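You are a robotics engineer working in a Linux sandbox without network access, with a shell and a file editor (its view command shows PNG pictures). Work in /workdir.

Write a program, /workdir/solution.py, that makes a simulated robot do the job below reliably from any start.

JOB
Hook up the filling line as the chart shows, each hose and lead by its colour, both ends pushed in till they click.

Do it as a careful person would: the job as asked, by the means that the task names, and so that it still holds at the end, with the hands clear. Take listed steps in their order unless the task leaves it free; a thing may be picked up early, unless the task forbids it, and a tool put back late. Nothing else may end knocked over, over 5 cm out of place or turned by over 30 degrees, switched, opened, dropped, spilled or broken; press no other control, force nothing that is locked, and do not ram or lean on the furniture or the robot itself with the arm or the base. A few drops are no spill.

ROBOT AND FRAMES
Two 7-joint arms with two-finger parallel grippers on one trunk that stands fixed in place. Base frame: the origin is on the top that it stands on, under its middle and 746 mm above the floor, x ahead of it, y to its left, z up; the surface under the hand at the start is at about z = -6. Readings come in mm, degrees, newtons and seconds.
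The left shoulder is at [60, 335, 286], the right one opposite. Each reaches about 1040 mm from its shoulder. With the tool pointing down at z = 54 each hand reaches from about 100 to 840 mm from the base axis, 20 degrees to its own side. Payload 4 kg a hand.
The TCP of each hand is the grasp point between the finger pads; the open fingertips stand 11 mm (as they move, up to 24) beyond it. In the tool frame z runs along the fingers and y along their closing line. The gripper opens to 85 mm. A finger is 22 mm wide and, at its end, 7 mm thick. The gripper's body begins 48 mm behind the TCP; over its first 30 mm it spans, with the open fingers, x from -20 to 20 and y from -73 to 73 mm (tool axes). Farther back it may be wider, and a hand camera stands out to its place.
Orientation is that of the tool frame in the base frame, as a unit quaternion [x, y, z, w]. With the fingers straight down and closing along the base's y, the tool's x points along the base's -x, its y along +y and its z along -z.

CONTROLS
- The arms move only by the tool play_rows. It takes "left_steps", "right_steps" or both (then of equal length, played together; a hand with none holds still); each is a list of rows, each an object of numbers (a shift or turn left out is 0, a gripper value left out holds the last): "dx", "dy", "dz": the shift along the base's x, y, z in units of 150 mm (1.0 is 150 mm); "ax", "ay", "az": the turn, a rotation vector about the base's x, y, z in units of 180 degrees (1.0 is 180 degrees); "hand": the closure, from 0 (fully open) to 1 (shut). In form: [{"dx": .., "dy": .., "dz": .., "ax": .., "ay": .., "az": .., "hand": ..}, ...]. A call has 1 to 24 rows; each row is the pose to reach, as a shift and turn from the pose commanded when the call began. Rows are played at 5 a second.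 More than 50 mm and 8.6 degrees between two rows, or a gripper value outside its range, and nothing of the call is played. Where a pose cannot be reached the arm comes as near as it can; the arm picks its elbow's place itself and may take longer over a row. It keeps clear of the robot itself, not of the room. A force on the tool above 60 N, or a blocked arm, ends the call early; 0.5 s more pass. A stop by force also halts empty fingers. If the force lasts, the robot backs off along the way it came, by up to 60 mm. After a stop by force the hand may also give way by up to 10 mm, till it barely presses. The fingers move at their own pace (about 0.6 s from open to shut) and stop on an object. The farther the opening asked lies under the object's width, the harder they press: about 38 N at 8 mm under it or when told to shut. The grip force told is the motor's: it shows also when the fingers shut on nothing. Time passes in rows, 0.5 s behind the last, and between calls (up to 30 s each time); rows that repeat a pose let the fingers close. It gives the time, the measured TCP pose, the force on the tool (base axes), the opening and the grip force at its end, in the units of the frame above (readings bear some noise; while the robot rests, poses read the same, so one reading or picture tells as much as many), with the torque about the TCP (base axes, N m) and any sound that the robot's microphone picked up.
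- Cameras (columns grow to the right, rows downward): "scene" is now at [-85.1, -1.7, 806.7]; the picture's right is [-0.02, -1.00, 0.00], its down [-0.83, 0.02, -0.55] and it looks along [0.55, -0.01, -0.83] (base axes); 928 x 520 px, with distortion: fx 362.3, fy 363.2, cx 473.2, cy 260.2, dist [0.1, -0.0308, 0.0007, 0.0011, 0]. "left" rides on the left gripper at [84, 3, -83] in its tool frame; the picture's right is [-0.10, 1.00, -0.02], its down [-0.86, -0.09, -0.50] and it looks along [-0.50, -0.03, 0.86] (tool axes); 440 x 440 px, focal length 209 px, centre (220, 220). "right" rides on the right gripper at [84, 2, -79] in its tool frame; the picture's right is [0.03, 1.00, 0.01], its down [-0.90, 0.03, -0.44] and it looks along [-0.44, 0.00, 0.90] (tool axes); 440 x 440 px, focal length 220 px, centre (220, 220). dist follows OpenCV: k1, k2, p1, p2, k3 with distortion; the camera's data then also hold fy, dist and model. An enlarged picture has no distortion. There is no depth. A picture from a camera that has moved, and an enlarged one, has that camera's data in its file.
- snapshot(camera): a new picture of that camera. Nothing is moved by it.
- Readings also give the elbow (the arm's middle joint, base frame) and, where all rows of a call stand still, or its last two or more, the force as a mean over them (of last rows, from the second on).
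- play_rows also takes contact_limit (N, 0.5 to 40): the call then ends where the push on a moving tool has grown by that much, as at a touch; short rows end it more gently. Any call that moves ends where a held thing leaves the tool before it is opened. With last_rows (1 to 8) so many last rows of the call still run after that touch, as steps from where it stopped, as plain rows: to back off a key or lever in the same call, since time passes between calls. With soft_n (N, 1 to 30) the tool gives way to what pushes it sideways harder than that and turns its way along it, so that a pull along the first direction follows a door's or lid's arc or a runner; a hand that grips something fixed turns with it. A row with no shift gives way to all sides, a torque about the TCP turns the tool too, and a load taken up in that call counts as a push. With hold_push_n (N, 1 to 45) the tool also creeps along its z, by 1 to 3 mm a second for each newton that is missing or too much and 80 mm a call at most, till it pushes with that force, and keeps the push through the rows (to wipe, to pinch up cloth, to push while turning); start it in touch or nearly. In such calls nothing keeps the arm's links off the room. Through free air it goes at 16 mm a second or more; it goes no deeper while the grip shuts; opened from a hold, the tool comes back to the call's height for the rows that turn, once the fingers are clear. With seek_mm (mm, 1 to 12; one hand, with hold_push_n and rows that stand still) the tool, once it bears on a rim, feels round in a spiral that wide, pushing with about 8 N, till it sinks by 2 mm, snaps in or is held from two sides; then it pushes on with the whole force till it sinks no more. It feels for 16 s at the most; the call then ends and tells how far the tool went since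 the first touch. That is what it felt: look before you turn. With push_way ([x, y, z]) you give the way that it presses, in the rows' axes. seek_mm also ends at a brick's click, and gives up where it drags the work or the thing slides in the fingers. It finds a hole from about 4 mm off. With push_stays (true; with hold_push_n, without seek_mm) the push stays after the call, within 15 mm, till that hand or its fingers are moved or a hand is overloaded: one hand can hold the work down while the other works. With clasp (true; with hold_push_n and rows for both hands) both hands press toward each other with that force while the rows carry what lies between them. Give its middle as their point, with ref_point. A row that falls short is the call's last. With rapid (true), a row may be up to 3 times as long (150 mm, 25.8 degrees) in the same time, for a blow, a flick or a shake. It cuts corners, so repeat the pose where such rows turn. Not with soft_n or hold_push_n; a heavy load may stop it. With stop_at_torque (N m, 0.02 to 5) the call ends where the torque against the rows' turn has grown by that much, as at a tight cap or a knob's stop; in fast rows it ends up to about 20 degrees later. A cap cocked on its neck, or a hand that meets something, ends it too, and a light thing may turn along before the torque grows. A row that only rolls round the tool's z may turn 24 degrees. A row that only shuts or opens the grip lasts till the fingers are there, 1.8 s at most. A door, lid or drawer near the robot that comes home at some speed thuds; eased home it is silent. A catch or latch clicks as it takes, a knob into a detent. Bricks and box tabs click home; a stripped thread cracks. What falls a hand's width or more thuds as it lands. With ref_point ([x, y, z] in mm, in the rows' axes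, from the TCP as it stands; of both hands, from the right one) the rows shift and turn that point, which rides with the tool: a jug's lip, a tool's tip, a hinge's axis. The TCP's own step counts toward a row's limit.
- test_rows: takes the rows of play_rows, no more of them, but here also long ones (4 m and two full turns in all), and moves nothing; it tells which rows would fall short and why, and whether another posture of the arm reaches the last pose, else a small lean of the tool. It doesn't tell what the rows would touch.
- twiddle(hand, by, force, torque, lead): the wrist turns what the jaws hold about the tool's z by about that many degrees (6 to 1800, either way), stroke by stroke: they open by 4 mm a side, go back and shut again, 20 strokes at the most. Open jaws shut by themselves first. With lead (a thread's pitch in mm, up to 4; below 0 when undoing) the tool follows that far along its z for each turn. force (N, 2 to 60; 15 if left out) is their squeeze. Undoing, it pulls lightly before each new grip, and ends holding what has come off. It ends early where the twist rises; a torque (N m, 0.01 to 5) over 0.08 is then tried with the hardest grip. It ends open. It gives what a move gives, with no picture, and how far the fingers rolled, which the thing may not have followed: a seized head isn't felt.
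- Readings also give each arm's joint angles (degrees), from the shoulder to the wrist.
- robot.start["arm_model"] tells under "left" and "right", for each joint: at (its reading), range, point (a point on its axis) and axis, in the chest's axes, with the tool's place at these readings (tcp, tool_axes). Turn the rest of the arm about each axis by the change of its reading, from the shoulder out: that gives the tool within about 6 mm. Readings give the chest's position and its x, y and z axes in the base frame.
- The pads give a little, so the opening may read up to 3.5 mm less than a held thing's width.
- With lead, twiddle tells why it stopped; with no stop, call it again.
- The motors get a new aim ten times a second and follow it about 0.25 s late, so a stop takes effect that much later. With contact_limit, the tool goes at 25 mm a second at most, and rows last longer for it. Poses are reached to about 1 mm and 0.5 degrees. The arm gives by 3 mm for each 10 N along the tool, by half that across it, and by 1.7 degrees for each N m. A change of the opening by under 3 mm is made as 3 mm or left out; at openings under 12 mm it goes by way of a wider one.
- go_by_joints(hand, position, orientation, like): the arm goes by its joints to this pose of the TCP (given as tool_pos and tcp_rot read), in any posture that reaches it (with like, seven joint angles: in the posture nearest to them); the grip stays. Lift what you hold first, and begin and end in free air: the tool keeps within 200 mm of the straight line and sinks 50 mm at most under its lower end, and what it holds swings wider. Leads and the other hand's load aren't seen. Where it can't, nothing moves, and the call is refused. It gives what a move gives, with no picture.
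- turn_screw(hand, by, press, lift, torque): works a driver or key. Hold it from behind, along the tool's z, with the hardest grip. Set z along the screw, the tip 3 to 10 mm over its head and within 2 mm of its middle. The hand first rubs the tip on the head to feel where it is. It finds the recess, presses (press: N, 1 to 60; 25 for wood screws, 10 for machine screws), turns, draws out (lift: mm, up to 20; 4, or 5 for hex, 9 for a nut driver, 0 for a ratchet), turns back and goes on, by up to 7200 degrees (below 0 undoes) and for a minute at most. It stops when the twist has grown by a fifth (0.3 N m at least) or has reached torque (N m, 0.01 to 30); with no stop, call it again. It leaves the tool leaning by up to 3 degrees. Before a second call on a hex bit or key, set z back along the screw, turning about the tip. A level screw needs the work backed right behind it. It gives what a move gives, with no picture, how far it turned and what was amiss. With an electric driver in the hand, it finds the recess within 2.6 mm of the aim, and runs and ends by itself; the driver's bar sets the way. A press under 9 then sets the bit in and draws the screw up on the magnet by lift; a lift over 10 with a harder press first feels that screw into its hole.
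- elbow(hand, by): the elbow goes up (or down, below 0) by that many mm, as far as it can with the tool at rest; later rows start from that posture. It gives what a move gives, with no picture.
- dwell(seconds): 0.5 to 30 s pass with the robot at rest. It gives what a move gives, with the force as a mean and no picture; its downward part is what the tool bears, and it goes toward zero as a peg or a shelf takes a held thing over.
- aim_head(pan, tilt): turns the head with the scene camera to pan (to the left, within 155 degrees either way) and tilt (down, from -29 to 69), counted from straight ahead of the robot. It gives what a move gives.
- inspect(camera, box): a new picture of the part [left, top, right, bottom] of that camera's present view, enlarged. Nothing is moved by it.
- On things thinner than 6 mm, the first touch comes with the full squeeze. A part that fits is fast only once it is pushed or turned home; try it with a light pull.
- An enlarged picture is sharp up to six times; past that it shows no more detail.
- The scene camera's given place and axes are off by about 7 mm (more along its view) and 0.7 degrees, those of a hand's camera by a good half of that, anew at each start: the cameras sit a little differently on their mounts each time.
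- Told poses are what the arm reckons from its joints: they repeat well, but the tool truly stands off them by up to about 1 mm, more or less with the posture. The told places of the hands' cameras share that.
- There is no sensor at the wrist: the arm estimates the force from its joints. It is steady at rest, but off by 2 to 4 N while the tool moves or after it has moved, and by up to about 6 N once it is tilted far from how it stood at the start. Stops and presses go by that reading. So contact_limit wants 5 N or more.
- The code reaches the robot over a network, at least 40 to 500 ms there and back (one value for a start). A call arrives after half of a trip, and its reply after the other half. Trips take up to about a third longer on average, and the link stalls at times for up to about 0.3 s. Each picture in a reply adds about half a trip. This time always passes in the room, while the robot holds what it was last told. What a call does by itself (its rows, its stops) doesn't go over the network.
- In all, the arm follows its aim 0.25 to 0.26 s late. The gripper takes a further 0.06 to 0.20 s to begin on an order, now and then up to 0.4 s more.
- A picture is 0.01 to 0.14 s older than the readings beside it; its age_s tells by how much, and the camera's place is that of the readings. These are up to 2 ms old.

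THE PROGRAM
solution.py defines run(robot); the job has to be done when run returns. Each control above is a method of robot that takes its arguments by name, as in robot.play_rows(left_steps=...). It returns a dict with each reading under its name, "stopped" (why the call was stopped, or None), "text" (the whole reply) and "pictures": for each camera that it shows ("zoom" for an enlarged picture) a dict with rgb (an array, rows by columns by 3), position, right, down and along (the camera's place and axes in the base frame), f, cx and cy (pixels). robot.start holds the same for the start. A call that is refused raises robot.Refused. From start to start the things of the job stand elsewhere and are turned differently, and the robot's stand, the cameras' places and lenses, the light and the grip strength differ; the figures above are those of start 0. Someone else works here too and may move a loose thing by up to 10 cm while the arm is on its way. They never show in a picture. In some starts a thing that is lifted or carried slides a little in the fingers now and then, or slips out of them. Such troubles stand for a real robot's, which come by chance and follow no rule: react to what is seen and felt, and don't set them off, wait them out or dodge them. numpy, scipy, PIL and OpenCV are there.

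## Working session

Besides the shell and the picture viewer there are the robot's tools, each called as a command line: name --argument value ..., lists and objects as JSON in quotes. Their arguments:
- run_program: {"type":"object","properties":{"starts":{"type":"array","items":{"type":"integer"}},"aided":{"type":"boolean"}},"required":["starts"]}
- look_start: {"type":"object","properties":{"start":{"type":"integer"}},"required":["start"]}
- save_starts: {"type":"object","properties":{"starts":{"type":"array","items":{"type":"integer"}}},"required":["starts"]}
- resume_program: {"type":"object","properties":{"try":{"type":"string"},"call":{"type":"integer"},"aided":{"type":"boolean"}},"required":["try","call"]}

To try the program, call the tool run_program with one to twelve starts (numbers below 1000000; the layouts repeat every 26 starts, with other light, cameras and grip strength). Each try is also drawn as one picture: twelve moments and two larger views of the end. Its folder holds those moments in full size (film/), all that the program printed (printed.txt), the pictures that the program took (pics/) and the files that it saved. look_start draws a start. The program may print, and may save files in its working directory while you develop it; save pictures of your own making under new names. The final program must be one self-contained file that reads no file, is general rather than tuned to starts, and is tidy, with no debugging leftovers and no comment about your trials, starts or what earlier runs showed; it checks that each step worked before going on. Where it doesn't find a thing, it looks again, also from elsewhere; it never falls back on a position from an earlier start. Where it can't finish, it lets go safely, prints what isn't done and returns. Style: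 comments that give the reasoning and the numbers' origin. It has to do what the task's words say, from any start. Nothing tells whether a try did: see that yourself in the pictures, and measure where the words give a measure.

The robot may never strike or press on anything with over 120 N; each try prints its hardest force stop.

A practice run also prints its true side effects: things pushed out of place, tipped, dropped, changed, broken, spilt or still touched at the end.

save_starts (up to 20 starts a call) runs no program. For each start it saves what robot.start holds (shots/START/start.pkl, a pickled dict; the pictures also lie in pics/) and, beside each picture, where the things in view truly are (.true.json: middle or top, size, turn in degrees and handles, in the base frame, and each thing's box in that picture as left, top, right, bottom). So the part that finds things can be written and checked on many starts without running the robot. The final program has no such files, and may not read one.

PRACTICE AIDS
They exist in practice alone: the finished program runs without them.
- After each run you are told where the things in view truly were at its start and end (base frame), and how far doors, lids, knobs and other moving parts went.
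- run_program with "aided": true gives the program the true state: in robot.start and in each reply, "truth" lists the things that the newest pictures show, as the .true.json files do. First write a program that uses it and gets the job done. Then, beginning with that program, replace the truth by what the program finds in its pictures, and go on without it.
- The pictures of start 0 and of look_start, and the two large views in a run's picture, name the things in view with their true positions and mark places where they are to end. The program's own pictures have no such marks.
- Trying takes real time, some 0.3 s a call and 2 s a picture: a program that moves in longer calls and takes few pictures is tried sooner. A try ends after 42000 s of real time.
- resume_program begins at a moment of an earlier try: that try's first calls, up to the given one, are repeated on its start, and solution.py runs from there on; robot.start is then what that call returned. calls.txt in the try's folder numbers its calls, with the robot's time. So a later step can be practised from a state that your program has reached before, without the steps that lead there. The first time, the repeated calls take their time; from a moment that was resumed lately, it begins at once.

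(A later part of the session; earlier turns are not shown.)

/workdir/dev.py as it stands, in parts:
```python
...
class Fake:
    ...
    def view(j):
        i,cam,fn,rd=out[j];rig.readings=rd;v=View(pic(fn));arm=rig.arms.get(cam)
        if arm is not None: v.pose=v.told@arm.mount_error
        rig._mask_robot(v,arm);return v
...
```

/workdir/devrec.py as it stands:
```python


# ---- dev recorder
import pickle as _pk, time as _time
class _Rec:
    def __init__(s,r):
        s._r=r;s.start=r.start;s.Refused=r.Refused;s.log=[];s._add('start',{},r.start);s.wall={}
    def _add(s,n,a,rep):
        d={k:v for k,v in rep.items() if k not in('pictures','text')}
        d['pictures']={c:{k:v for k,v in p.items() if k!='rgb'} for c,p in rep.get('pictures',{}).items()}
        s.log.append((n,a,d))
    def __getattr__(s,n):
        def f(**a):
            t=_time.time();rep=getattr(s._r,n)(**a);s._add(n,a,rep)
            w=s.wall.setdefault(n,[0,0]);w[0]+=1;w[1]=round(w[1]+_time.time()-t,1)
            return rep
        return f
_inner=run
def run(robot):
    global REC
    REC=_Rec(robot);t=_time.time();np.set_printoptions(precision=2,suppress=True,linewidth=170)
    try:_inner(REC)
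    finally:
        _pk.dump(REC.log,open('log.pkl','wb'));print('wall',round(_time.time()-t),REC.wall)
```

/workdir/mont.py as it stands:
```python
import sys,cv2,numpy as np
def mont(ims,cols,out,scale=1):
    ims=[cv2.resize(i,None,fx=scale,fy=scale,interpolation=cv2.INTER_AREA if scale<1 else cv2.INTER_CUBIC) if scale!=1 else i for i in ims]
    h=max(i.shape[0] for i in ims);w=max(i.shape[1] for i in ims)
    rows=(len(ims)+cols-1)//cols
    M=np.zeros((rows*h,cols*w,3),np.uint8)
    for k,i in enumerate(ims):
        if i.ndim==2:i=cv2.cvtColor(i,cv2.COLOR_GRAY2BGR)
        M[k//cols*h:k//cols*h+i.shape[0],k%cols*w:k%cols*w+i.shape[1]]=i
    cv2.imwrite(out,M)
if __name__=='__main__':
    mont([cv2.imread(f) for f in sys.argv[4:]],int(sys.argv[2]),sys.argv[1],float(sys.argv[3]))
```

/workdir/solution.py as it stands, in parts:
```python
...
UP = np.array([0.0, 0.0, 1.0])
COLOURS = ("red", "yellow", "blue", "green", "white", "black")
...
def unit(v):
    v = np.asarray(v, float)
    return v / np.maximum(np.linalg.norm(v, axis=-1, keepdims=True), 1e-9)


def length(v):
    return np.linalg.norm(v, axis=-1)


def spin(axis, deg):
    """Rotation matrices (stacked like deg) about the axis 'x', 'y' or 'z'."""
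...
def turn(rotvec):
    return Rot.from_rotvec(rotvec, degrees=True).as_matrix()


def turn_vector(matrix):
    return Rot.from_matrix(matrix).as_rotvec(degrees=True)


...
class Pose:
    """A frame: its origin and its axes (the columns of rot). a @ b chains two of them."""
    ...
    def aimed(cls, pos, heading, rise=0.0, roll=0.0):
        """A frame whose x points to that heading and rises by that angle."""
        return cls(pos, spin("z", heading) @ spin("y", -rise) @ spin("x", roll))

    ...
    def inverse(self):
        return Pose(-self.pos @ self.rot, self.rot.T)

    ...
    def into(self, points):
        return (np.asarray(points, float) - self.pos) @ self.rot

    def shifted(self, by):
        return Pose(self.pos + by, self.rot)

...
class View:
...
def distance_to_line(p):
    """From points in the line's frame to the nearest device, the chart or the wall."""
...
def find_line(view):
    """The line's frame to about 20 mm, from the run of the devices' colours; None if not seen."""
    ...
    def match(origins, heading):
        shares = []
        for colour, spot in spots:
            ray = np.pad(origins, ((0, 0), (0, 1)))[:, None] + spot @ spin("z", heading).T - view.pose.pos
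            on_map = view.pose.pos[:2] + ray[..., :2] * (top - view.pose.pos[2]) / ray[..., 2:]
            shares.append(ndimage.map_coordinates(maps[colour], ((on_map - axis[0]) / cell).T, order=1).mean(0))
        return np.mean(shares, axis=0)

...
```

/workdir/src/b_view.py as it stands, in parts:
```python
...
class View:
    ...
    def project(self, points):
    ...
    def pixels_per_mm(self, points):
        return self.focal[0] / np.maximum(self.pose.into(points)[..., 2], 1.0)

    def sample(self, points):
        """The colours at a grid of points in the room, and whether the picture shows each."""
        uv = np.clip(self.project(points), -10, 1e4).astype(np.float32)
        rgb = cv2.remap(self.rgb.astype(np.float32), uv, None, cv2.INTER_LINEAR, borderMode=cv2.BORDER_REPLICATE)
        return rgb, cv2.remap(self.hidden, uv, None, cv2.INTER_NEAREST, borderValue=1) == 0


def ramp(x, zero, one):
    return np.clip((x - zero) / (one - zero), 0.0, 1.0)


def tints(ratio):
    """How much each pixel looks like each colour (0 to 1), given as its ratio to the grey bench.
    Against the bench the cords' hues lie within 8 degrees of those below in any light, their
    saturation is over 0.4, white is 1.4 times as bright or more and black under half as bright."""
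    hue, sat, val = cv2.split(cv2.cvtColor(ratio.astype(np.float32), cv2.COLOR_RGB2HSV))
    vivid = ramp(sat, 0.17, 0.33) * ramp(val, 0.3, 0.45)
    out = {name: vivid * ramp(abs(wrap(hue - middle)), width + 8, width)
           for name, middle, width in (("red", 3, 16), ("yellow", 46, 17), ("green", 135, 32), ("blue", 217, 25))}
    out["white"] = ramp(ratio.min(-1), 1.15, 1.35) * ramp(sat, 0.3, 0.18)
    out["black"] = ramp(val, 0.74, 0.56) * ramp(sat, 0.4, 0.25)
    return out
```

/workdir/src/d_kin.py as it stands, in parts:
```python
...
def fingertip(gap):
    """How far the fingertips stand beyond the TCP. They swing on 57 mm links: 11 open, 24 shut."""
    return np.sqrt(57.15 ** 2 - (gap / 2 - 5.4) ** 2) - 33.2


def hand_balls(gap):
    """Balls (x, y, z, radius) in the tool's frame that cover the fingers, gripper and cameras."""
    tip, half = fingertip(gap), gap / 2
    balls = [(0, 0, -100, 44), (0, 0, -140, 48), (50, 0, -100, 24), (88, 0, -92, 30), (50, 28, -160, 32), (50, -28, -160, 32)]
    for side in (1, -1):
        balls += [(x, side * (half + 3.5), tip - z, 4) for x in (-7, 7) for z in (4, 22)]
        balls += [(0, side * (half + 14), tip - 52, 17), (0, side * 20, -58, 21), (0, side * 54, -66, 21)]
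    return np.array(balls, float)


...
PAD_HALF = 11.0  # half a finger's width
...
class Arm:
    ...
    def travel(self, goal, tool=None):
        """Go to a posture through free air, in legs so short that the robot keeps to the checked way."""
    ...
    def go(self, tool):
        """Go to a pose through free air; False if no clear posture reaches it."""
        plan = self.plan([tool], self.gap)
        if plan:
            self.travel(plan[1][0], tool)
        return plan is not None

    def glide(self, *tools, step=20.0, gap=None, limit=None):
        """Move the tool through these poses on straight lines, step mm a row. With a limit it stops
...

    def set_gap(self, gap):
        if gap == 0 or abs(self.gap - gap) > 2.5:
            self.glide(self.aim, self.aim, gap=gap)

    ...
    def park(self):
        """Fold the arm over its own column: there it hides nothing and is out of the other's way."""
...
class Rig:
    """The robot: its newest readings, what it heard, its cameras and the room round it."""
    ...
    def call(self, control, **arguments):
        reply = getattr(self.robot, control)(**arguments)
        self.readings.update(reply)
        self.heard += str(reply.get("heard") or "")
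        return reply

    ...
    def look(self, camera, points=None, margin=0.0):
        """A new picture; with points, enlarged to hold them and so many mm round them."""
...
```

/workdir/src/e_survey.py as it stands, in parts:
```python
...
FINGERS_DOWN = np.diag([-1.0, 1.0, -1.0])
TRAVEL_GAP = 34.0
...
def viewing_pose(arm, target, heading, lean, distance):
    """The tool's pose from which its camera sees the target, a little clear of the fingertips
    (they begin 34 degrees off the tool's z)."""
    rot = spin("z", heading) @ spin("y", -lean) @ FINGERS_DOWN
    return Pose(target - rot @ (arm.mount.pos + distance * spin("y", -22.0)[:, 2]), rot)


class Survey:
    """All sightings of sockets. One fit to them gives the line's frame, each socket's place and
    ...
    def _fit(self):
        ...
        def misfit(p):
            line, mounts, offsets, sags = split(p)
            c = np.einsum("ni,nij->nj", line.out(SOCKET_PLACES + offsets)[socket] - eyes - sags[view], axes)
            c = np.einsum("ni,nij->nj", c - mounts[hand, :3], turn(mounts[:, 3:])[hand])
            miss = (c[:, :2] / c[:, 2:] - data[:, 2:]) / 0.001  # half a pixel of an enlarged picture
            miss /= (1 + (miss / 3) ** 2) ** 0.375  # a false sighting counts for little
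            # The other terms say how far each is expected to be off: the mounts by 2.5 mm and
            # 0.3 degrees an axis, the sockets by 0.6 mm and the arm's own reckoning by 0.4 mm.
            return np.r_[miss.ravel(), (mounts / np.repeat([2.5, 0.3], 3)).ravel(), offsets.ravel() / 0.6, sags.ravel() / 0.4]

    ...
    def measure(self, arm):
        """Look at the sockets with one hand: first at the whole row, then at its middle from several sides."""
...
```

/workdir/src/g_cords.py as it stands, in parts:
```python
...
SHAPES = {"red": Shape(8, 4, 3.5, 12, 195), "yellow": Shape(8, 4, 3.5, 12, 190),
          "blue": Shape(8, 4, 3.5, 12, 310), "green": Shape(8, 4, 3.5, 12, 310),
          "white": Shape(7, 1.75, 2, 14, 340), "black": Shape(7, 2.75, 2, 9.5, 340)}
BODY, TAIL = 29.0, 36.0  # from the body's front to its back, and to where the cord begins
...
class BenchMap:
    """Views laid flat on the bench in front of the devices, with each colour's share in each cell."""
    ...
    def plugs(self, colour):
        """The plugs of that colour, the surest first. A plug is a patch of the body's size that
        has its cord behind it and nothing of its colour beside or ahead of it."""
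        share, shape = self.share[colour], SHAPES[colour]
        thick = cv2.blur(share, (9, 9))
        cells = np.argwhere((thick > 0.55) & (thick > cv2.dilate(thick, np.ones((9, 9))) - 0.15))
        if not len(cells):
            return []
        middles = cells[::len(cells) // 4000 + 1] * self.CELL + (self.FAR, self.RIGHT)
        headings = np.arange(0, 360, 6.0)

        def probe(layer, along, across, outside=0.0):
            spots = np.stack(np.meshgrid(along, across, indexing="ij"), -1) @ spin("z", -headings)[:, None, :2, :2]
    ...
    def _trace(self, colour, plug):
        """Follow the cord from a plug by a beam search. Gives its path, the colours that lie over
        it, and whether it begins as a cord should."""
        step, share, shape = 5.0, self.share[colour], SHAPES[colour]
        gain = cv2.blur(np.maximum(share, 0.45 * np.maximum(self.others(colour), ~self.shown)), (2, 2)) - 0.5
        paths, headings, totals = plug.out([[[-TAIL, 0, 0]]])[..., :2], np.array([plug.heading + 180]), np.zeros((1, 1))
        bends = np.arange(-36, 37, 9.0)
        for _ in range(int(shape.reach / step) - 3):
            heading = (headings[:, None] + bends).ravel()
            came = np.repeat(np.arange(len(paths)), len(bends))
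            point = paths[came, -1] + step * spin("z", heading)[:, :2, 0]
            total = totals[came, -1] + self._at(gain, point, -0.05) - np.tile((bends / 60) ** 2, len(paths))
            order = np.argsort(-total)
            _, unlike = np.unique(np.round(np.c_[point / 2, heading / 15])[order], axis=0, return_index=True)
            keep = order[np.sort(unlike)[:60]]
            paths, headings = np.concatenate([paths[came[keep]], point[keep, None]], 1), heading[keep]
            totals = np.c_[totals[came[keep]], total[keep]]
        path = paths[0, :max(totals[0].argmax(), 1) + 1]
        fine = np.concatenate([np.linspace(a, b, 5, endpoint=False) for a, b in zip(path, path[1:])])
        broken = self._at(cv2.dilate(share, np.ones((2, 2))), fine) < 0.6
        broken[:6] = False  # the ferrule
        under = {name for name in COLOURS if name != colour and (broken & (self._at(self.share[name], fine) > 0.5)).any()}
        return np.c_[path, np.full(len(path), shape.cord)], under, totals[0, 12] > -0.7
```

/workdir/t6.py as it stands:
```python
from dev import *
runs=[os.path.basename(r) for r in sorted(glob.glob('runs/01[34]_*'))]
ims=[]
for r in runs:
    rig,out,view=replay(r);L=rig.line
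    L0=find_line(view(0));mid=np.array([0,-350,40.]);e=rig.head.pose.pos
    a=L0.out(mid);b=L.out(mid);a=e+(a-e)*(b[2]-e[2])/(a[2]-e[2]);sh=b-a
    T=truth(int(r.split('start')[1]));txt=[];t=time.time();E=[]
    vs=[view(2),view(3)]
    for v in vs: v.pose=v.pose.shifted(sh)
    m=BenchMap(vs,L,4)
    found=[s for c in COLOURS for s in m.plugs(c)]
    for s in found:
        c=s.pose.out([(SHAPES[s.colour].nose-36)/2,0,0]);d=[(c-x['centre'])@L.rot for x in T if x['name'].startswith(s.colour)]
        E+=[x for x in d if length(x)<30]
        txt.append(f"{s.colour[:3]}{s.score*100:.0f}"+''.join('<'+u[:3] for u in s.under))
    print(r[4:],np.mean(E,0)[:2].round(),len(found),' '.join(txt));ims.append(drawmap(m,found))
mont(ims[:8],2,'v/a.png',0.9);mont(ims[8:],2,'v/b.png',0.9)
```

View /workdir/v/a.png

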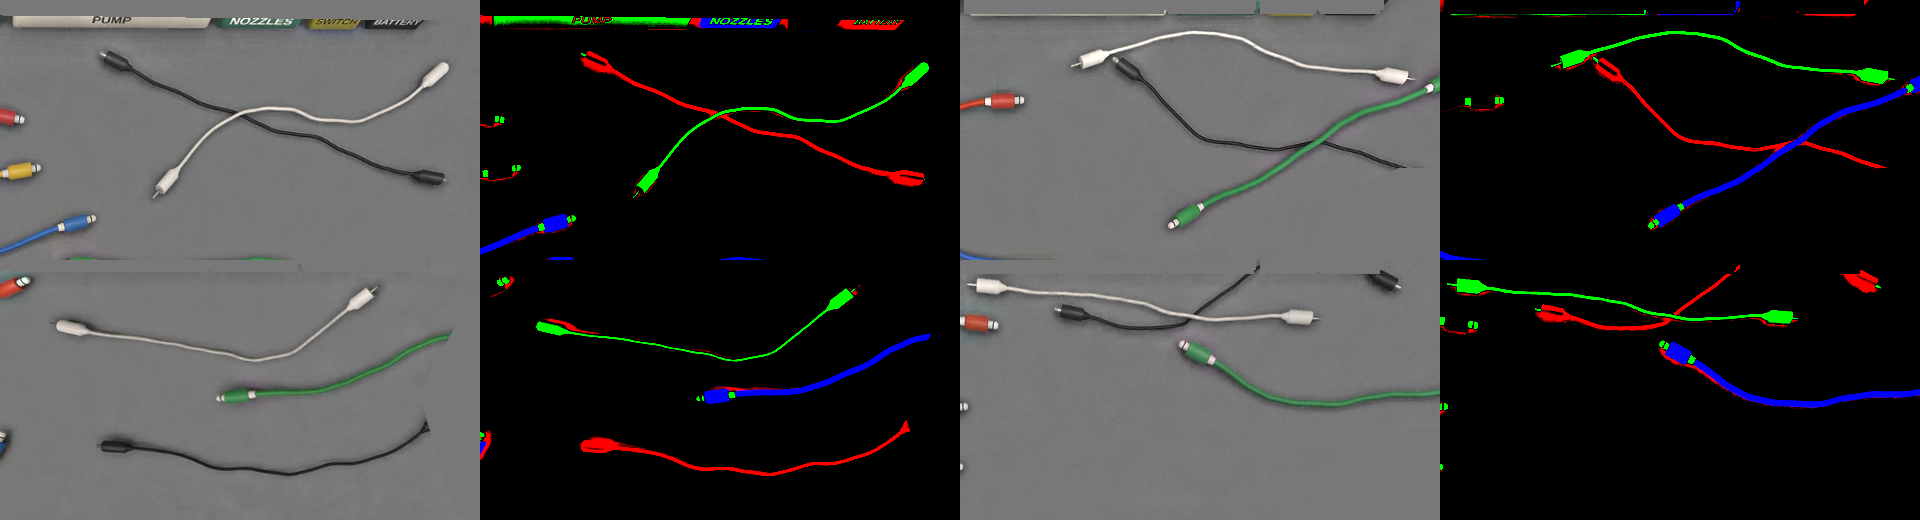

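```bash
cd /workdir && python3 - <<'E'
s=open('src/g_cords.py').read()
s=s.replace("""        share, shape = self.share[colour], SHAPES[colour]
        thick =""","""        shape = SHAPES[colour]
        gloss = cv2.getStructuringElement(cv2.MORPH_ELLIPSE, (7, 7))  # a bright streak runs along the body
        share = cv2.morphologyEx(self.share[colour], cv2.MORPH_CLOSE, gloss)
        thick =""")
s=s.replace("gain = cv2.blur(np.maximum(share, 0.45","gain = cv2.blur(np.maximum(cv2.dilate(share, np.ones((2, 2))), 0.45").replace("~self.shown)), (2, 2)) - 0.5","~self.shown)), (2, 2), anchor=(0, 0)) - 0.5")
open('src/g_cords.py','w').write(s)
s=open('src/b_view.py').read()
s=s.replace("ramp(ratio.min(-1), 1.15, 1.35)","ramp(ratio.min(-1), 1.08, 1.25)").replace("ramp(val, 0.74, 0.56)","ramp(val, 0.7, 0.5)")
open('src/b_view.py','w').write(s)
s=open('src/d_kin.py').read()
s=s.replace("""        balls += [(0, side * (half + 14), tip - 52, 17), (0, side * 20, -58, 21), (0, side * 54, -66, 21)]
""","""        balls += [(0, side * y, z, 17) for y, z in np.linspace((half + 14, tip - 52), (49, -69), 3)]  # the linkage
        balls += [(0, side * 20, -62, 21)]
""")
s=s.replace('''    def set_gap(self, gap):''','''    def settle(self, tool, limit=None):
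        """Reach a pose closely: the arm stops up to 1 mm off its aim, so aim past by what is missing."""
        if not self.glide(tool, limit=limit):
            return False
        for _ in range(4):
            lack, twist = tool.pos - self.pose.pos, turn_vector(tool.rot @ self.pose.rot.T)
            if length(lack) < 0.2 and length(twist) < 0.3 or length(self.aim.pos + lack - tool.pos) > 4:
                break
            self.glide(Pose(self.aim.pos + lack, turn(twist) @ self.aim.rot))
        return True

    def set_gap(self, gap):''')
open('src/d_kin.py','w').write(s)
s=open('src/e_survey.py').read()
s=s.replace("np.repeat([2.5, 0.3], 3)","(2.5, 2.5, 5, 0.25, 0.25, 0.25)").replace("the mounts by 2.5 mm and\n            # 0.3 degrees an axis, the sockets by 0.6 mm","the mounts by 2.5 mm (5 along\n            # the view) and 0.25 degrees an axis, the sockets by 0.6 mm")
open('src/e_survey.py','w').write(s)
E
cat > src/h_fit.py <<'E'
# ----------------------------------------------------------------- measuring a plug from close by

def lathe(colour):
    """A plug's profile from its cord to its tip: (x, radius, number of the paint from there on)."""
    s = SHAPES[colour]
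    body = [(-BODY, s.body - 2, 0), (3 - BODY, s.body, 0), (0, s.body, 0), (0, s.pin, 1)]
    if s.cord > 3:  # a hose's coupler: white ferrule, white nose with a black seal
        back = [(-TAIL, s.cord, 1), (-TAIL, 4, 1), (-BODY, 4.8, 0)]
        front = [(5.3, s.pin, 2), (6.8, s.pin, 1), (s.nose - 2, s.pin, 1), (s.nose, 2.5, 1)]
    else:  # a lead's plug: boot in its own colour, metal pin
        back, front = [(-TAIL, 2.5, 0), (-BODY, 4.3, 0)], [(s.nose, s.pin, 1)]
    return np.array([(-TAIL - 1, s.cord, 0)] + back + body + front + [(s.nose, 0, 1)])


def outline(colour, plug, eye):
    """Points on the edges that a plug shows to an eye, and the edges' directions there."""
    x, r, paint = lathe(colour).T
    e = plug.into(eye)
    frame = plug @ Pose(np.zeros(3), spin("x", np.degrees(np.arctan2(e[2], e[1]))))  # its y toward the eye
    e = frame.into(eye)
    dx, dr = np.diff(x), np.diff(r)
    # A band of the profile faces the eye where the cosine of the angle round the axis is over this.
    edge_on = (dx * r[:-1] + dr * (e[0] - x[:-1])) / np.maximum(dx * e[1], 1e-6)
    points, ways = [], []
    for k in range(len(dx)):
        if dx[k] > 1.9 and abs(edge_on[k]) < 1:
            for angle, share in itertools.product(np.arccos(edge_on[k]) * np.array([-1, 1]), np.arange(1, dx[k] - 0.7, 1.5) / dx[k]):
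                out = np.array([0, np.cos(angle), np.sin(angle)])
                points.append([x[k] + share * dx[k], 0, 0] + (r[k] + share * dr[k]) * out)
                ways.append([dx[k], 0, 0] + dr[k] * out)
        for angle in np.linspace(0, 2 * np.pi, 2 * int(2 * r[k] + 2) if k else 0, endpoint=False):
            before, after = np.cos(angle) > edge_on[k - 1:k + 1]
            if before != after or before and paint[k - 1] != paint[k]:
                points.append([x[k], r[k] * np.cos(angle), r[k] * np.sin(angle)])
                ways.append([0, -np.sin(angle), np.cos(angle)])
    points, ways = np.array(points), unit(ways)
    sight = points[:, None] + unit(e - points)[:, None] * np.arange(0.4, 40, 0.5)[:, None]
    free = (length(sight[..., 1:]) > np.interp(sight[..., 0], x, r, 0, 0) - 0.03).all(1)
    return frame.out(points[free]), ways[free] @ frame.rot.T


class Edges:
    """The colour edges of an enlarged picture, to which a plug's outline is fitted."""

    def __init__(self, view, line, near):
        self.view, self.line, self.scale = view, line, float(view.pixels_per_mm(near))
        # Logarithms make an edge as strong in shadow as in light; hue counts double, as shading has none.
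        log = np.log(view.rgb.astype(np.float32) + 20)
        image = 2 * log - log.mean(-1, keepdims=True)
        self.slopes = {}
        for name, blur in (("coarse", max(0.45 * self.scale, 1.0)), ("fine", 1.2)):
            smooth = cv2.GaussianBlur(image, (0, 0), blur)
            self.slopes[name] = [cv2.Sobel(smooth, -1, *axis, scale=np.hypot(blur, 1) / 8) for axis in ((1, 0), (0, 1))]

    def contour(self, colour, plug):
        """The outline's points that aren't hidden by a finger or in a socket, with their normals."""
        points, ways = outline(colour, plug, self.view.pose.pos)
        keep = self.view.sample(points[None])[1][0] & (distance_to_line(self.line.into(points)) > 0.3)
        along = unit(self.view.project(points + 0.1 * ways) - self.view.project(points))
        return points[keep], (along[:, ::-1] * (1, -1))[keep]

    def strength(self, kind, uv, normals):
        uv = np.clip(uv, -10, 1e4).astype(np.float32)
        across = sum(cv2.remap(slope, uv, None, cv2.INTER_LINEAR) * normals[:, k, None] for k, slope in enumerate(self.slopes[kind]))
        return length(across)

    def scan(self, colour, plugs, shifts):
        """The best of these poses, each tried with all these shifts."""
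        best = (-1.0, plugs[0])
        for plug in plugs:
            points, normals = self.contour(colour, plug)
            if len(points) > 10:
                strength = self.strength("coarse", self.view.project(points + shifts[:, None]), normals)
                score = (strength / (strength + 0.25)).mean(1)
                if score.max() > best[0]:
                    best = (score.max(), plug.shifted(shifts[score.argmax()]))
        return best[1]

    def matches(self, colour, plug, reach):
        """For each point of the outline: its normal, the pixel of the edge near it and that edge's weight."""
        points, normals = self.contour(colour, plug)
        if not len(points):
            return points, normals, normals, np.zeros(0)
        offsets = np.linspace(-1, 1, 41) * max(reach * self.scale, 2.5)
        uv = self.view.project(points) + offsets[:, None, None] * normals
        strength = self.strength("fine", uv, normals)
        peaks = strength[1:-1] * (strength[1:-1] >= np.maximum(strength[:-2], strength[2:]))
        best = (peaks / (peaks + 0.25) * (1 - 0.5 * (offsets[1:-1, None] / offsets[-1]) ** 2)).argmax(0)
        each = np.arange(len(points))
        return points, normals, uv[best + 1, each], ramp(peaks[best, each], 0.04, 0.15)


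def nudged(plug, by):
    """A plug shifted along its own axes and turned about its middle, up and then to the left."""
    return plug @ Pose.aimed(np.subtract(by[:3], [BODY / 2, 0, 0]), by[4], by[3]) @ Pose([BODY / 2, 0, 0])


def fit_plug(colour, pictures, plug, expected, doubt):
    """Draw a plug's pose onto the edges. What they leave open stays as expected, within the doubt
    (three shifts, two turns). Gives the pose and the least share of the outline found in a picture."""
    middle = np.array([-BODY / 2, 0, 0])
    for reach in (1.5, 1.0, 0.7, 0.5):
        found = [(edges, *edges.matches(colour, plug, reach)) for edges in pictures]

        def gaps(pose):
            return [((edges.view.project(pose.out(plug.into(points))) - uv) * normals).sum(1) / edges.scale
                    for edges, points, normals, uv, _ in found]

        def misfit(by):
            pose = nudged(plug, by)
            miss = np.concatenate([gap * match[-1] for gap, match in zip(gaps(pose), found)]) / 0.25
            off = np.r_[expected.into(pose.out(middle)) - middle, np.degrees(pose.ahead @ expected.rot)[:0:-1]]
            return np.r_[miss / (1 + 2 * miss ** 2) ** 0.35, off / doubt]

        fitted = nudged(plug, least_squares(misfit, np.zeros(5), max_nfev=8).x)
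        support = min((match[-1] * (abs(gap) < 0.4)).sum() / max(len(gap), 20) for gap, match in zip(gaps(fitted), found))
        plug = fitted
    return plug, support


def lattice(ways, *spans):
    """All shifts that are made of one step from each span, along the matching way."""
    return np.array(list(itertools.product(*spans))) @ np.array(ways)


E
python3 t6.py | cut -c1-150
cat > ex7.py <<'E'
def grip_frame(radius, lean, roll, opening):
    rot = spin("x", roll) @ spin("y", -lean) @ FINGERS_DOWN
    depth = min((radius - 1.0 - (opening / 2 + 7) * np.sin(np.radians(abs(roll)))) / np.cos(np.radians(roll)), 7)
    tip = spin("x", roll) @ [-5 - PAD_HALF * np.cos(np.radians(lean)), 0, PAD_HALF * np.sin(np.radians(abs(lean))) - depth]
    return Pose(tip - rot[:, 2] * fingertip(2 * radius), rot)
def show(name,e,colour,plug):
    im=cv2.resize(e.view.rgb[:,:,::-1],None,fx=2,fy=2)
    for p in e.view.project(e.contour(colour,plug)[0]): cv2.circle(im,tuple(np.round(p*2+.5).astype(int).tolist()),1,(255,0,255),-1)
    cv2.imwrite(name+'.png',im)
def P(p): return f"{p.pos} h{p.heading:.1f} r{p.rise:.1f}"
def zoom(rig,arm,colour,plug,margin=14):
    return Edges(rig.look(arm.name,plug.out([(-TAIL,0,0),(SHAPES[colour].nose,0,0)]),margin),rig.line,plug.pos)
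def run(robot):
    rig=Rig(robot);rig.line=find_line(rig.head)
    for a in rig.arms.values(): a.set_gap(TRAVEL_GAP);a.park()
    rig.call('aim_head',pan=0.0,tilt=55.0)
    L0=rig.line=find_line(rig.look('scene'))
    S=Survey(rig)
    for a in rig.arms.values(): S.measure(a);a.park()
    L=rig.line
    _pk.dump(dict(line=(L.pos,L.heading),mounts={a.name:(a.mount_error.pos,a.mount_error.rot) for a in rig.arms.values()}),open('survey.pkl','wb'))
    vs=[rig.look('scene',L.out([(0,a,0),(0,b,0),(-420,a,0),(-420,b,0)]),10) for a,b in ((250,-330),(-880,-300))]
    for v in vs: v.pose=v.pose.shifted(L.out([0,-350,0])-L0.out([0,-350,0]))
    m=BenchMap(vs,L,4);data=[]
    for colour in COLOURS:
        for n,s in enumerate(m.plugs(colour)[:1]):
            r=SHAPES[colour].body;g=grip_frame(r,10,0,2*r+14);tool=s.pose@g
            plans=[(a.plan([tool.shifted(110*UP),tool.shifted(50*UP),tool],2*r+14),a) for a in rig.arms.values()]
            plans=[p for p in plans if p[0]]
            if not plans: print(colour,'no plan');continue
            plan,arm=min(plans,key=lambda p:p[0][0])
            arm.travel(plan[1][0],tool.shifted(110*UP))
            for side in (70,-70,0):
                t=tool.shifted(110*UP+side*s.pose.rot[:,1])
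                if arm.plan([t],arm.gap,True): arm.glide(t);break
            loc=BenchMap([rig.look(arm.name)],L).plugs(colour)
            p0=min(loc,key=lambda x:length(x.pose.pos-s.pose.pos)).pose
            e1=zoom(rig,arm,colour,p0);i1=len(REC.log)-1
            p=e1.scan(colour,[nudged(p0,[0,0,0,0,h]) for h in range(-12,13,3)],lattice(p0.rot.T[:2],np.arange(-7,7.1,.7),np.arange(-4.2,4.3,.7)))
            p1,s1=fit_plug(colour,[e1],p,p0,(20,20,2,5,30));show(colour+'1',e1,colour,p1)
            arm.glide((Pose.aimed(p1.pos,p1.heading)@g).shifted(25*UP))
            e2=zoom(rig,arm,colour,p1);i2=len(REC.log)-1
            p=e2.scan(colour,[p1],lattice(p0.rot.T[:2],np.arange(-7,7.1,.7),np.arange(-4.2,4.3,.7)))
            p2,s2=fit_plug(colour,[e2],p,p0,(20,20,2,5,30));show(colour+'2',e2,colour,p2)
            p3,s3=fit_plug(colour,[e1,e2],p,p0,(20,20,5,10,30))
            print(colour,'bench',round(rig.bench+r,1),P(p0),'\n ',P(p1),round(s1,2),'\n ',P(p2),round(s2,2),'\n ',P(p3),round(s3,2))
            flat=Pose.aimed([*p3.pos[:2],rig.bench+r],p3.heading)
            ok=arm.glide(flat@g,limit=6,gap=2*r+14);before=arm.pose;arm.set_gap(0)
            e3=zoom(rig,arm,colour,flat,6);i3=len(REC.log)-1
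            p4,s4=fit_plug(colour,[e3],flat,flat,(3,1,3,6,1));show(colour+'3',e3,colour,p4);h4=(arm.pose@g.inverse()).inverse()@p4
            arm.glide(arm.aim.shifted(37*UP))
            ex=arm.pose@g.inverse();e4=zoom(rig,arm,colour,ex,6);i4=len(REC.log)-1
            p5,s5=fit_plug(colour,[e4],ex,ex,(3,1,3,6,1));show(colour+'4',e4,colour,p5)
            print('  held',ok,arm.gap,P((before@g.inverse()).inverse()@p3),'|',P(h4),round(s4,2),'|',P(ex.inverse()@p5),round(s5,2))
            o=arm.other;i5=None
            for hh,dist in itertools.product((90,-90,60,-60,120,-120),(330,450)):
                if o.go(viewing_pose(o,ex.pos,ex.heading+hh,40,dist)):
                    e5=zoom(rig,o,colour,ex,8);i5=len(REC.log)-1;show(colour+'5',e5,colour,p5);o.park();break
            data.append((colour,(i1,i2,i3,i4,i5),[(x.pos,x.rot) for x in (p0,p3,flat,ex)]))
            arm.glide(arm.aim.shifted(-36*UP));arm.set_gap(TRAVEL_GAP);arm.park()
    _pk.dump(data,open('data.pkl','wb'))
E
cat src/*.py ex7.py devrec.py > solution.py
```

```text
start10 [-10.  -1.] 13 red99 red81 red48 yel98 yel87 blu100 blu74 gre100 gre100 whi92 whi92 bla97 bla88
start24 [-1. -2.] 11 red100 red100 yel100 yel100 blu100 blu100 gre100 whi98 whi95 bla98<whi bla94<whi
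start0 [-10.  -1.] 12 red100 red93 yel97<blu yel81<blu blu100 blu92 gre100 gre100 whi95 whi94 bla89 bla86
start1 [-3. -4.] 11 red100<yel red100<yel yel100 yel100 blu100 blu100 gre100 whi100 whi91 bla100 bla97
start11 [-2. -5.] 12 red100 red100 yel100<red yel100<red blu100 blu100 gre100 gre97 whi93 whi90 bla97 bla94
start12 [ 2. -8.] 11 red100<yel red100 yel100 yel100 blu100 blu100 gre100 whi94<bla whi94<bla bla99 bla97
start13 [-3. -0.] 10 red100 red98 yel95 yel92 blu100 blu100 gre100 whi100<bla whi93<bla bla94<whi
start14 [-8. -9.] 11 red100 red88 yel98 yel84 blu100 blu77 gre100 gre100 whi87 bla96<whi bla55<whi
start17 [-3. -1.] 12 red100 red100 yel100 yel100 blu100 blu100 gre100 gre100 whi98 whi84 bla93<whi bla79<whi
start21 [ -4. -14.] 12 red100 red100 yel100 yel100 blu100 blu100 gre100 gre100 whi100 whi92 bla99<whi bla98<whi
start22 [-2. -1.] 12 red100 red99 yel100 yel100 blu100 blu91 gre100 gre100 whi97 whi84 bla96<whi bla95<whi
start25 [-4. -2.] 12 red100 red100 yel100 yel98 blu100 blu100 gre100 gre100 whi91 whi88 whi71 bla86<gre
start4 [-9.  1.] 11 red100 red88 yel96 yel80 yel51 blu99 blu82 gre100 whi99 whi97 bla90
start5 [ 0. -1.] 11 red100 red99 yel99 yel98 blu100<bla<yel blu100<yel gre100 whi91 whi90 bla96 bla96
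```

run_program --starts '[5]'

```text
start 5: the program crashed; ended at 88 s after 55 calls; force stops 0; side effects: red hose b is still touched; picture: runs/015_start5/film.png
truly, at the start (base frame, mm): red hose middle [442.0, 214.0, 0.0]; red coupler middle [514.0, 310.0, 3.0], turned 139.0 degrees; red coupler middle [381.0, 111.0, 3.0], turned -30.0 degrees; yellow hose middle [299.0, 149.0, 4.0]; yellow coupler middle [363.0, 242.0, 3.0], turned -51.0 degrees; yellow coupler middle [252.0, 44.0, 3.0], turned 169.0 degrees; blue hose middle [294.0, 167.0, -1.0]; blue coupler middle [247.0, 341.0, 3.0], turned 18.0 degrees; blue coupler middle [343.0, -6.0, 3.0], turned 16.0 degrees; green hose middle [196.0, -286.0, -1.0]; green coupler middle [195.0, -107.0, 3.0], turned 176.0 degrees; green coupler middle [231.0, -462.0, 3.0], turned -161.0 degrees; white lead middle [437.0, -243.0, -2.0]; white plug middle [412.0, -53.0, 2.0], turned 2.0 degrees; white plug middle [411.0, -435.0, 2.0], turned 157.0 degrees; black lead middle [347.0, -289.0, -2.0]
truly, at the end (base frame, mm): red hose middle [442.0, 212.0, 21.0]; red coupler middle [512.0, 308.0, 4.0], turned -117.0 degrees; red coupler middle [381.0, 111.0, 41.0], turned -25.0 degrees; yellow hose middle [299.0, 149.0, 4.0]; yellow coupler middle [363.0, 242.0, 3.0], turned -51.0 degrees; yellow coupler middle [252.0, 44.0, 3.0], turned 169.0 degrees; blue hose middle [294.0, 167.0, -1.0]; blue coupler middle [247.0, 341.0, 3.0], turned 18.0 degrees; blue coupler middle [343.0, -6.0, 3.0], turned 16.0 degrees; green hose middle [196.0, -286.0, -1.0]; green coupler middle [195.0, -107.0, 3.0], turned 176.0 degrees; green coupler middle [231.0, -462.0, 3.0], turned -161.0 degrees; white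 lead middle [437.0, -243.0, -2.0]; white plug middle [412.0, -53.0, 2.0], turned 2.0 degrees; black lead middle [347.0, -289.0, -2.0]; black plug middle [358.0, -81.0, 2.0], turned -172.0 degrees
red bench 5.3 [372.35  97.59   5.27] h-119.5 r0.0 
  [376.15 100.43   6.57] h-120.1 r-1.0 0.83 
  [374.99 100.72   5.3 ] h-119.8 r-0.2 0.97 
  [374.55  99.73   4.26] h-119.7 r0.5 0.86
  held True 16.3 [ 0.07 -0.4  -1.13] h-0.2 r0.4 | [-0.35  0.1  -0.83] h-0.1 r-0.0 1.0 | [-0.92  0.08 -0.4 ] h-0.1 r-0.2 0.96
The left arm tries another way: it found no way there; nothing moved
The left arm tries another way: it found no way there; nothing moved
The left arm tries another way: it found no way there; nothing moved
wall 66 {'play_rows': [7, 6.8], 'go_by_joints': [26, 43.6], 'aim_head': [1, 0.9], 'snapshot': [4, 2.8], 'inspect': [14, 8.8]}
Traceback (most recent call last):
  File "solution.py", line 1141, in run
    try:_inner(REC)
        ~~~~~~^^^^^
  File "solution.py", line 1115, in run
    if o.go(viewing_pose(o,ex.pos,ex.heading+hh,40,dist)):
       ~~~~^^^^^^^^^^^^^^^^^^^^^^^^^^^^^^^^^^^^^^^^^^^^^^
  File "solution.py", line 496, in go
    self.travel(plan[1][0], tool)
    ~~~~~~~~~~~^^^^^^^^^^^^^^^^^^
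  File "solution.py", line 490, in travel
    raise Trouble(f"the {self.name} arm finds no clear way")
<run_path>.Trouble: the left arm finds no clear way
```

```bash
cd /workdir && python3 - <<'E'
s=open('ex7.py').read()
s=s.replace("""                if o.go(viewing_pose(o,ex.pos,ex.heading+hh,40,dist)):
""","""                try: got=o.go(viewing_pose(o,ex.pos,ex.heading+hh,50,dist+80))
                except Trouble: got=False
                if got:
""").replace(";o.park();break",";break\n            o.park()")
open('ex7.py','w').write(s)
E
cat src/*.py ex7.py devrec.py > solution.py
```

```text
(no output)
```

run_program --starts '[5,22]'

```text
start 5: the program ran to its end; ended at 269 s after 156 calls; force stops 0; side effects: none; picture: runs/016_start5/film.png
truly, at the start (base frame, mm): red hose middle [442.0, 214.0, 0.0]; red coupler middle [514.0, 310.0, 3.0], turned 139.0 degrees; red coupler middle [381.0, 111.0, 3.0], turned -30.0 degrees; yellow hose middle [299.0, 149.0, 4.0]; yellow coupler middle [363.0, 242.0, 3.0], turned -51.0 degrees; yellow coupler middle [252.0, 44.0, 3.0], turned 169.0 degrees; blue hose middle [294.0, 167.0, -1.0]; blue coupler middle [247.0, 341.0, 3.0], turned 18.0 degrees; blue coupler middle [343.0, -6.0, 3.0], turned 16.0 degrees; green hose middle [196.0, -286.0, -1.0]; green coupler middle [195.0, -107.0, 3.0], turned 176.0 degrees; green coupler middle [231.0, -462.0, 3.0], turned -161.0 degrees; white lead middle [437.0, -243.0, -2.0]; white plug middle [412.0, -53.0, 2.0], turned 2.0 degrees; white plug middle [411.0, -435.0, 2.0], turned 157.0 degrees; black lead middle [347.0, -289.0, -2.0]
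truly, at the end (base frame, mm): red hose middle [442.0, 213.0, 0.0]; red coupler middle [513.0, 310.0, 3.0], turned -40.0 degrees; red coupler middle [381.0, 110.0, 3.0], turned -31.0 degrees; yellow hose middle [301.0, 148.0, 3.0]; yellow coupler middle [361.0, 245.0, 4.0], turned -40.0 degrees; yellow coupler middle [250.0, 45.0, 3.0], turned 160.0 degrees; blue hose middle [293.0, 167.0, -1.0]; blue coupler middle [247.0, 341.0, 3.0], turned -165.0 degrees; blue coupler middle [343.0, -6.0, 3.0], turned 18.0 degrees; green hose middle [200.0, -285.0, -1.0]; green coupler middle [195.0, -106.0, 3.0], turned 176.0 degrees; green coupler middle [230.0, -462.0, 3.0], turned -167.0 degrees; white lead middle [437.0, -243.0, -2.0]; white plug middle [412.0, -53.0, 2.0], turned 2.0 degrees; white plug middle [411.0, -435.0, 2.0], turned 157.0 degrees; black lead middle [348.0, -290.0, -2.0]
red bench 5.1 [372.4   97.55   5.09] h-119.5 r0.0 
  [375.84 100.54   6.46] h-120.1 r-0.9 0.83 
  [375.01 100.66   5.3 ] h-119.8 r-0.3 0.96 
  [374.69 100.04   4.72] h-119.8 r0.1 0.9
  held True 16.3 [ 0.1   0.08 -0.53] h0.1 r0.2 | [ 0.84  0.03 -0.99] h0.0 r0.1 1.0 | [-0.55  0.19 -0.29] h0.0 r-0.0 0.98
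yellow bench 5.1 [245.53  28.53   5.09] h-107.5 r0.0 
  [248.91  33.33   6.36] h-106.4 r-2.4 0.83 
  [248.11  33.55   5.39] h-106.1 r-1.9 0.95 
  [247.86  32.54   4.47] h-106.1 r-1.3 0.87
  held True 15.6 [ 0.08  0.35 -0.89] h0.2 r-1.3 | [ 0.15  0.35 -1.21] h0.1 r-1.5 1.0 | [ 0.03  0.01 -1.09] h0.1 r-1.5 0.97
blue bench 5.1 [244.37 355.65   5.09] h102.5 r0.0 
  [242.91 351.25   6.02] h105.1 r-0.7 0.87 
  [243.89 351.4    5.44] h105.4 r-0.4 0.97 
  [243.4  352.63   4.08] h105.5 r0.6 0.89
  held True 16.3 [ 0.59 -0.24 -0.93] h0.0 r0.8 | [ 0.19 -0.14 -1.07] h-0.1 r0.1 1.0 | [-0.2  -0.01 -0.82] h-0.1 r-0.1 0.98
green bench 5.1 [197.89 -92.5    5.09] h84.5 r0.0 
  [195.82 -95.62   5.17] h85.9 r-0.6 0.87 
  [196.16 -95.64   5.08] h86.1 r-0.5 0.96 
  [196.12 -95.16   4.52] h86.1 r-0.1 0.88
  held True 16.3 [-0.59 -0.03 -0.24] h0.1 r-0.1 | [ 1.08 -0.02 -0.77] h-0.1 r-0.3 1.0 | [ 0.99 -0.88 -1.14] h-0.1 r-0.2 0.97
white no plan
black bench 4.1 [ 329.36 -511.14    4.09] h-95.5 r0.0 
  [ 328.02 -510.09    2.91] h-94.3 r-2.9 0.89 
  [ 328.25 -509.67    3.87] h-93.4 r-1.2 0.84 
  [ 328.2  -510.11    3.48] h-93.5 r-0.7 0.85
  held True 14.4 [ 0.53  0.14 -0.27] h0.2 r-0.7 | [-1.8   0.01  0.8 ] h0.5 r-3.3 0.81 | [-0.97  0.02 -0.07] h0.2 r-1.4 0.76
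wall 219 {'play_rows': [42, 50.9], 'go_by_joints': [71, 134.1], 'aim_head': [1, 0.9], 'snapshot': [8, 4.8], 'inspect': [34, 18.2]}

start 22: the program ran to its end; ended at 291 s after 175 calls; force stops 0; side effects: none; picture: runs/016_start22/film.png
truly, at the start (base frame, mm): red hose middle [420.0, 117.0, -2.0]; red coupler middle [438.0, 236.0, 2.0], turned -12.0 degrees; red coupler middle [416.0, -2.0, 2.0], turned -180.0 degrees; yellow hose middle [333.0, 177.0, -1.0]; yellow coupler middle [364.0, 288.0, 2.0], turned -13.0 degrees; yellow coupler middle [284.0, 74.0, 1.0], turned 154.0 degrees; blue hose middle [231.0, 295.0, -2.0]; blue coupler middle [240.0, 475.0, 2.0], turned -10.0 degrees; blue coupler middle [260.0, 120.0, 2.0], turned 15.0 degrees; green hose middle [262.0, -258.0, -2.0]; green coupler middle [164.0, -118.0, 2.0], turned -126.0 degrees; green coupler middle [261.0, -423.0, 2.0], turned -23.0 degrees; white lead middle [303.0, -152.0, -2.0]; white plug middle [387.0, 4.0, 0.0], turned 122.0 degrees; white plug middle [357.0, -316.0, 0.0], turned 45.0 degrees; black lead middle [295.0, -259.0, -4.0]
truly, at the end (base frame, mm): red hose middle [420.0, 117.0, -2.0]; red coupler middle [438.0, 236.0, 2.0], turned -12.0 degrees; red coupler middle [415.0, -2.0, 2.0], turned 180.0 degrees; yellow hose middle [333.0, 176.0, -2.0]; yellow coupler middle [367.0, 286.0, 2.0], turned -13.0 degrees; yellow coupler middle [286.0, 72.0, 2.0], turned 156.0 degrees; blue hose middle [237.0, 296.0, -2.0]; blue coupler middle [239.0, 476.0, 2.0], turned -3.0 degrees; blue coupler middle [258.0, 119.0, 2.0], turned -170.0 degrees; green hose middle [260.0, -262.0, -2.0]; green coupler middle [164.0, -118.0, 2.0], turned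 -128.0 degrees; green coupler middle [265.0, -429.0, 2.0], turned -18.0 degrees; white lead middle [303.0, -152.0, -2.0]; white plug middle [386.0, 5.0, 1.0], turned 124.0 degrees; white plug middle [357.0, -317.0, 0.0], turned 44.0 degrees; black lead middle [296.0, -261.0, -4.0]
red bench 1.9 [412.8  -16.46   1.93] h-91.0 r0.0 
  [415.48 -11.27   5.05] h-89.5 r-1.5 0.82 
  [415.27 -11.39   3.27] h-89.2 r-1.0 0.91 
  [415.18 -10.7    4.03] h-89.3 r-1.3 0.61
  held False 0.0 [-0.18 -0.68 -9.22] h0.3 r-1.2 | [  2.22   0.22 -13.06] h0.3 r1.3 1.0 | [0. 0. 0.] h-0.0 r-0.0 0.0
yellow bench 1.9 [274.36  61.59   1.93] h-121.0 r0.0 
  [279.17  64.73   4.46] h-115.8 r-1.2 0.79 
  [278.81  64.1    1.84] h-115.5 r-0.5 0.87 
  [279.34  65.5    3.4 ] h-115.7 r-1.0 0.53
  held True 16.0 [0.31 0.09 1.39] h0.2 r-1.1 | [ 2.03  0.4  -0.78] h0.2 r-0.6 0.92 | [ 2.58  0.31 -1.32] h0.4 r-0.6 0.86
blue bench 1.9 [257.86 105.26   1.93] h-79.0 r0.0 
  [259.15 109.49   4.41] h-80.1 r-1.1 0.81 
  [259.18 109.     2.33] h-80.0 r-0.5 0.93 
  [258.83 110.36   3.77] h-80.2 r-1.1 0.57
  held True 16.3 [ 0.11 -0.05  2.08] h0.0 r-1.1 | [ 1.91  0.13 -0.01] h0.1 r-0.3 0.93 | [ 2.25  0.36 -0.53] h0.2 r0.0 0.91
green bench 1.9 [ 153.21 -109.04    1.93] h143.0 r0.0 
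  [ 154.66 -111.64    2.14] h143.9 r-0.1 0.85 
  [ 154.64 -111.79    2.17] h144.0 r-0.4 0.95 
  [ 154.71 -111.8     2.3 ] h143.9 r-0.4 0.85
  held True 16.0 [-0.37 -0.15  1.  ] h0.0 r-0.5 | [ 0.55  0.86 -0.53] h0.2 r0.1 0.94 | [ 0.03  0.86 -0.67] h0.2 r0.1 0.97
white bench 0.9 [ 365.83 -324.66    0.93] h-43.0 r0.0 
  [ 364.25 -320.94    2.37] h-46.2 r-4.4 0.97 
  [ 363.08 -320.96    2.22] h-45.1 r-4.4 0.97 
  [ 364.85 -322.66    0.05] h-45.3 r-1.4 0.76
  held True 14.1 [-0.11 -0.22 -0.28] h0.2 r-1.5 | [-1.6   0.77  0.41] h-0.1 r-2.9 0.83 | [-0.62  0.84  0.8 ] h-0.3 r-2.9 0.6
black bench 0.9 [ 346.76 -475.09    0.93] h-79.0 r0.0 
  [ 344.38 -475.76   -1.4 ] h-77.8 r-2.8 0.94 
  [ 345.9  -473.86    0.14] h-76.8 r-2.6 0.88 
  [ 345.87 -473.52    0.25] h-76.4 r-5.7 0.31
  held True 14.4 [ 0.03  1.18 -0.1 ] h0.0 r-5.5 | [-0.47  0.52  0.16] h-0.1 r-2.6 0.67 | [-1.41  0.37  0.53] h-0.0 r-3.2 0.83
The left arm tries another way: it found no way there; nothing moved
The left arm tries another way: it found no way there; nothing moved
The left arm tries another way: it found no way there; nothing moved
wall 232 {'play_rows': [50, 65.9], 'go_by_joints': [74, 129.1], 'aim_head': [1, 0.6], 'snapshot': [9, 5.2], 'inspect': [38, 19.5]}
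```

```bash
cd /workdir && rm -f v/a.png && cd runs && python3 ../mont.py ../v/a.png 4 0.55 016_start22/{yellow1,yellow2,yellow4,red3,white1,white2,white4,black1,black2,black4}.png 016_start5/{black4,green4}.png; ls 016_start*/*5.png
```

```text
016_start22/blue5.png
016_start22/green5.png
016_start22/white5.png
016_start22/yellow5.png
016_start5/blue5.png
016_start5/green5.png
016_start5/red5.png
016_start5/yellow5.png
```

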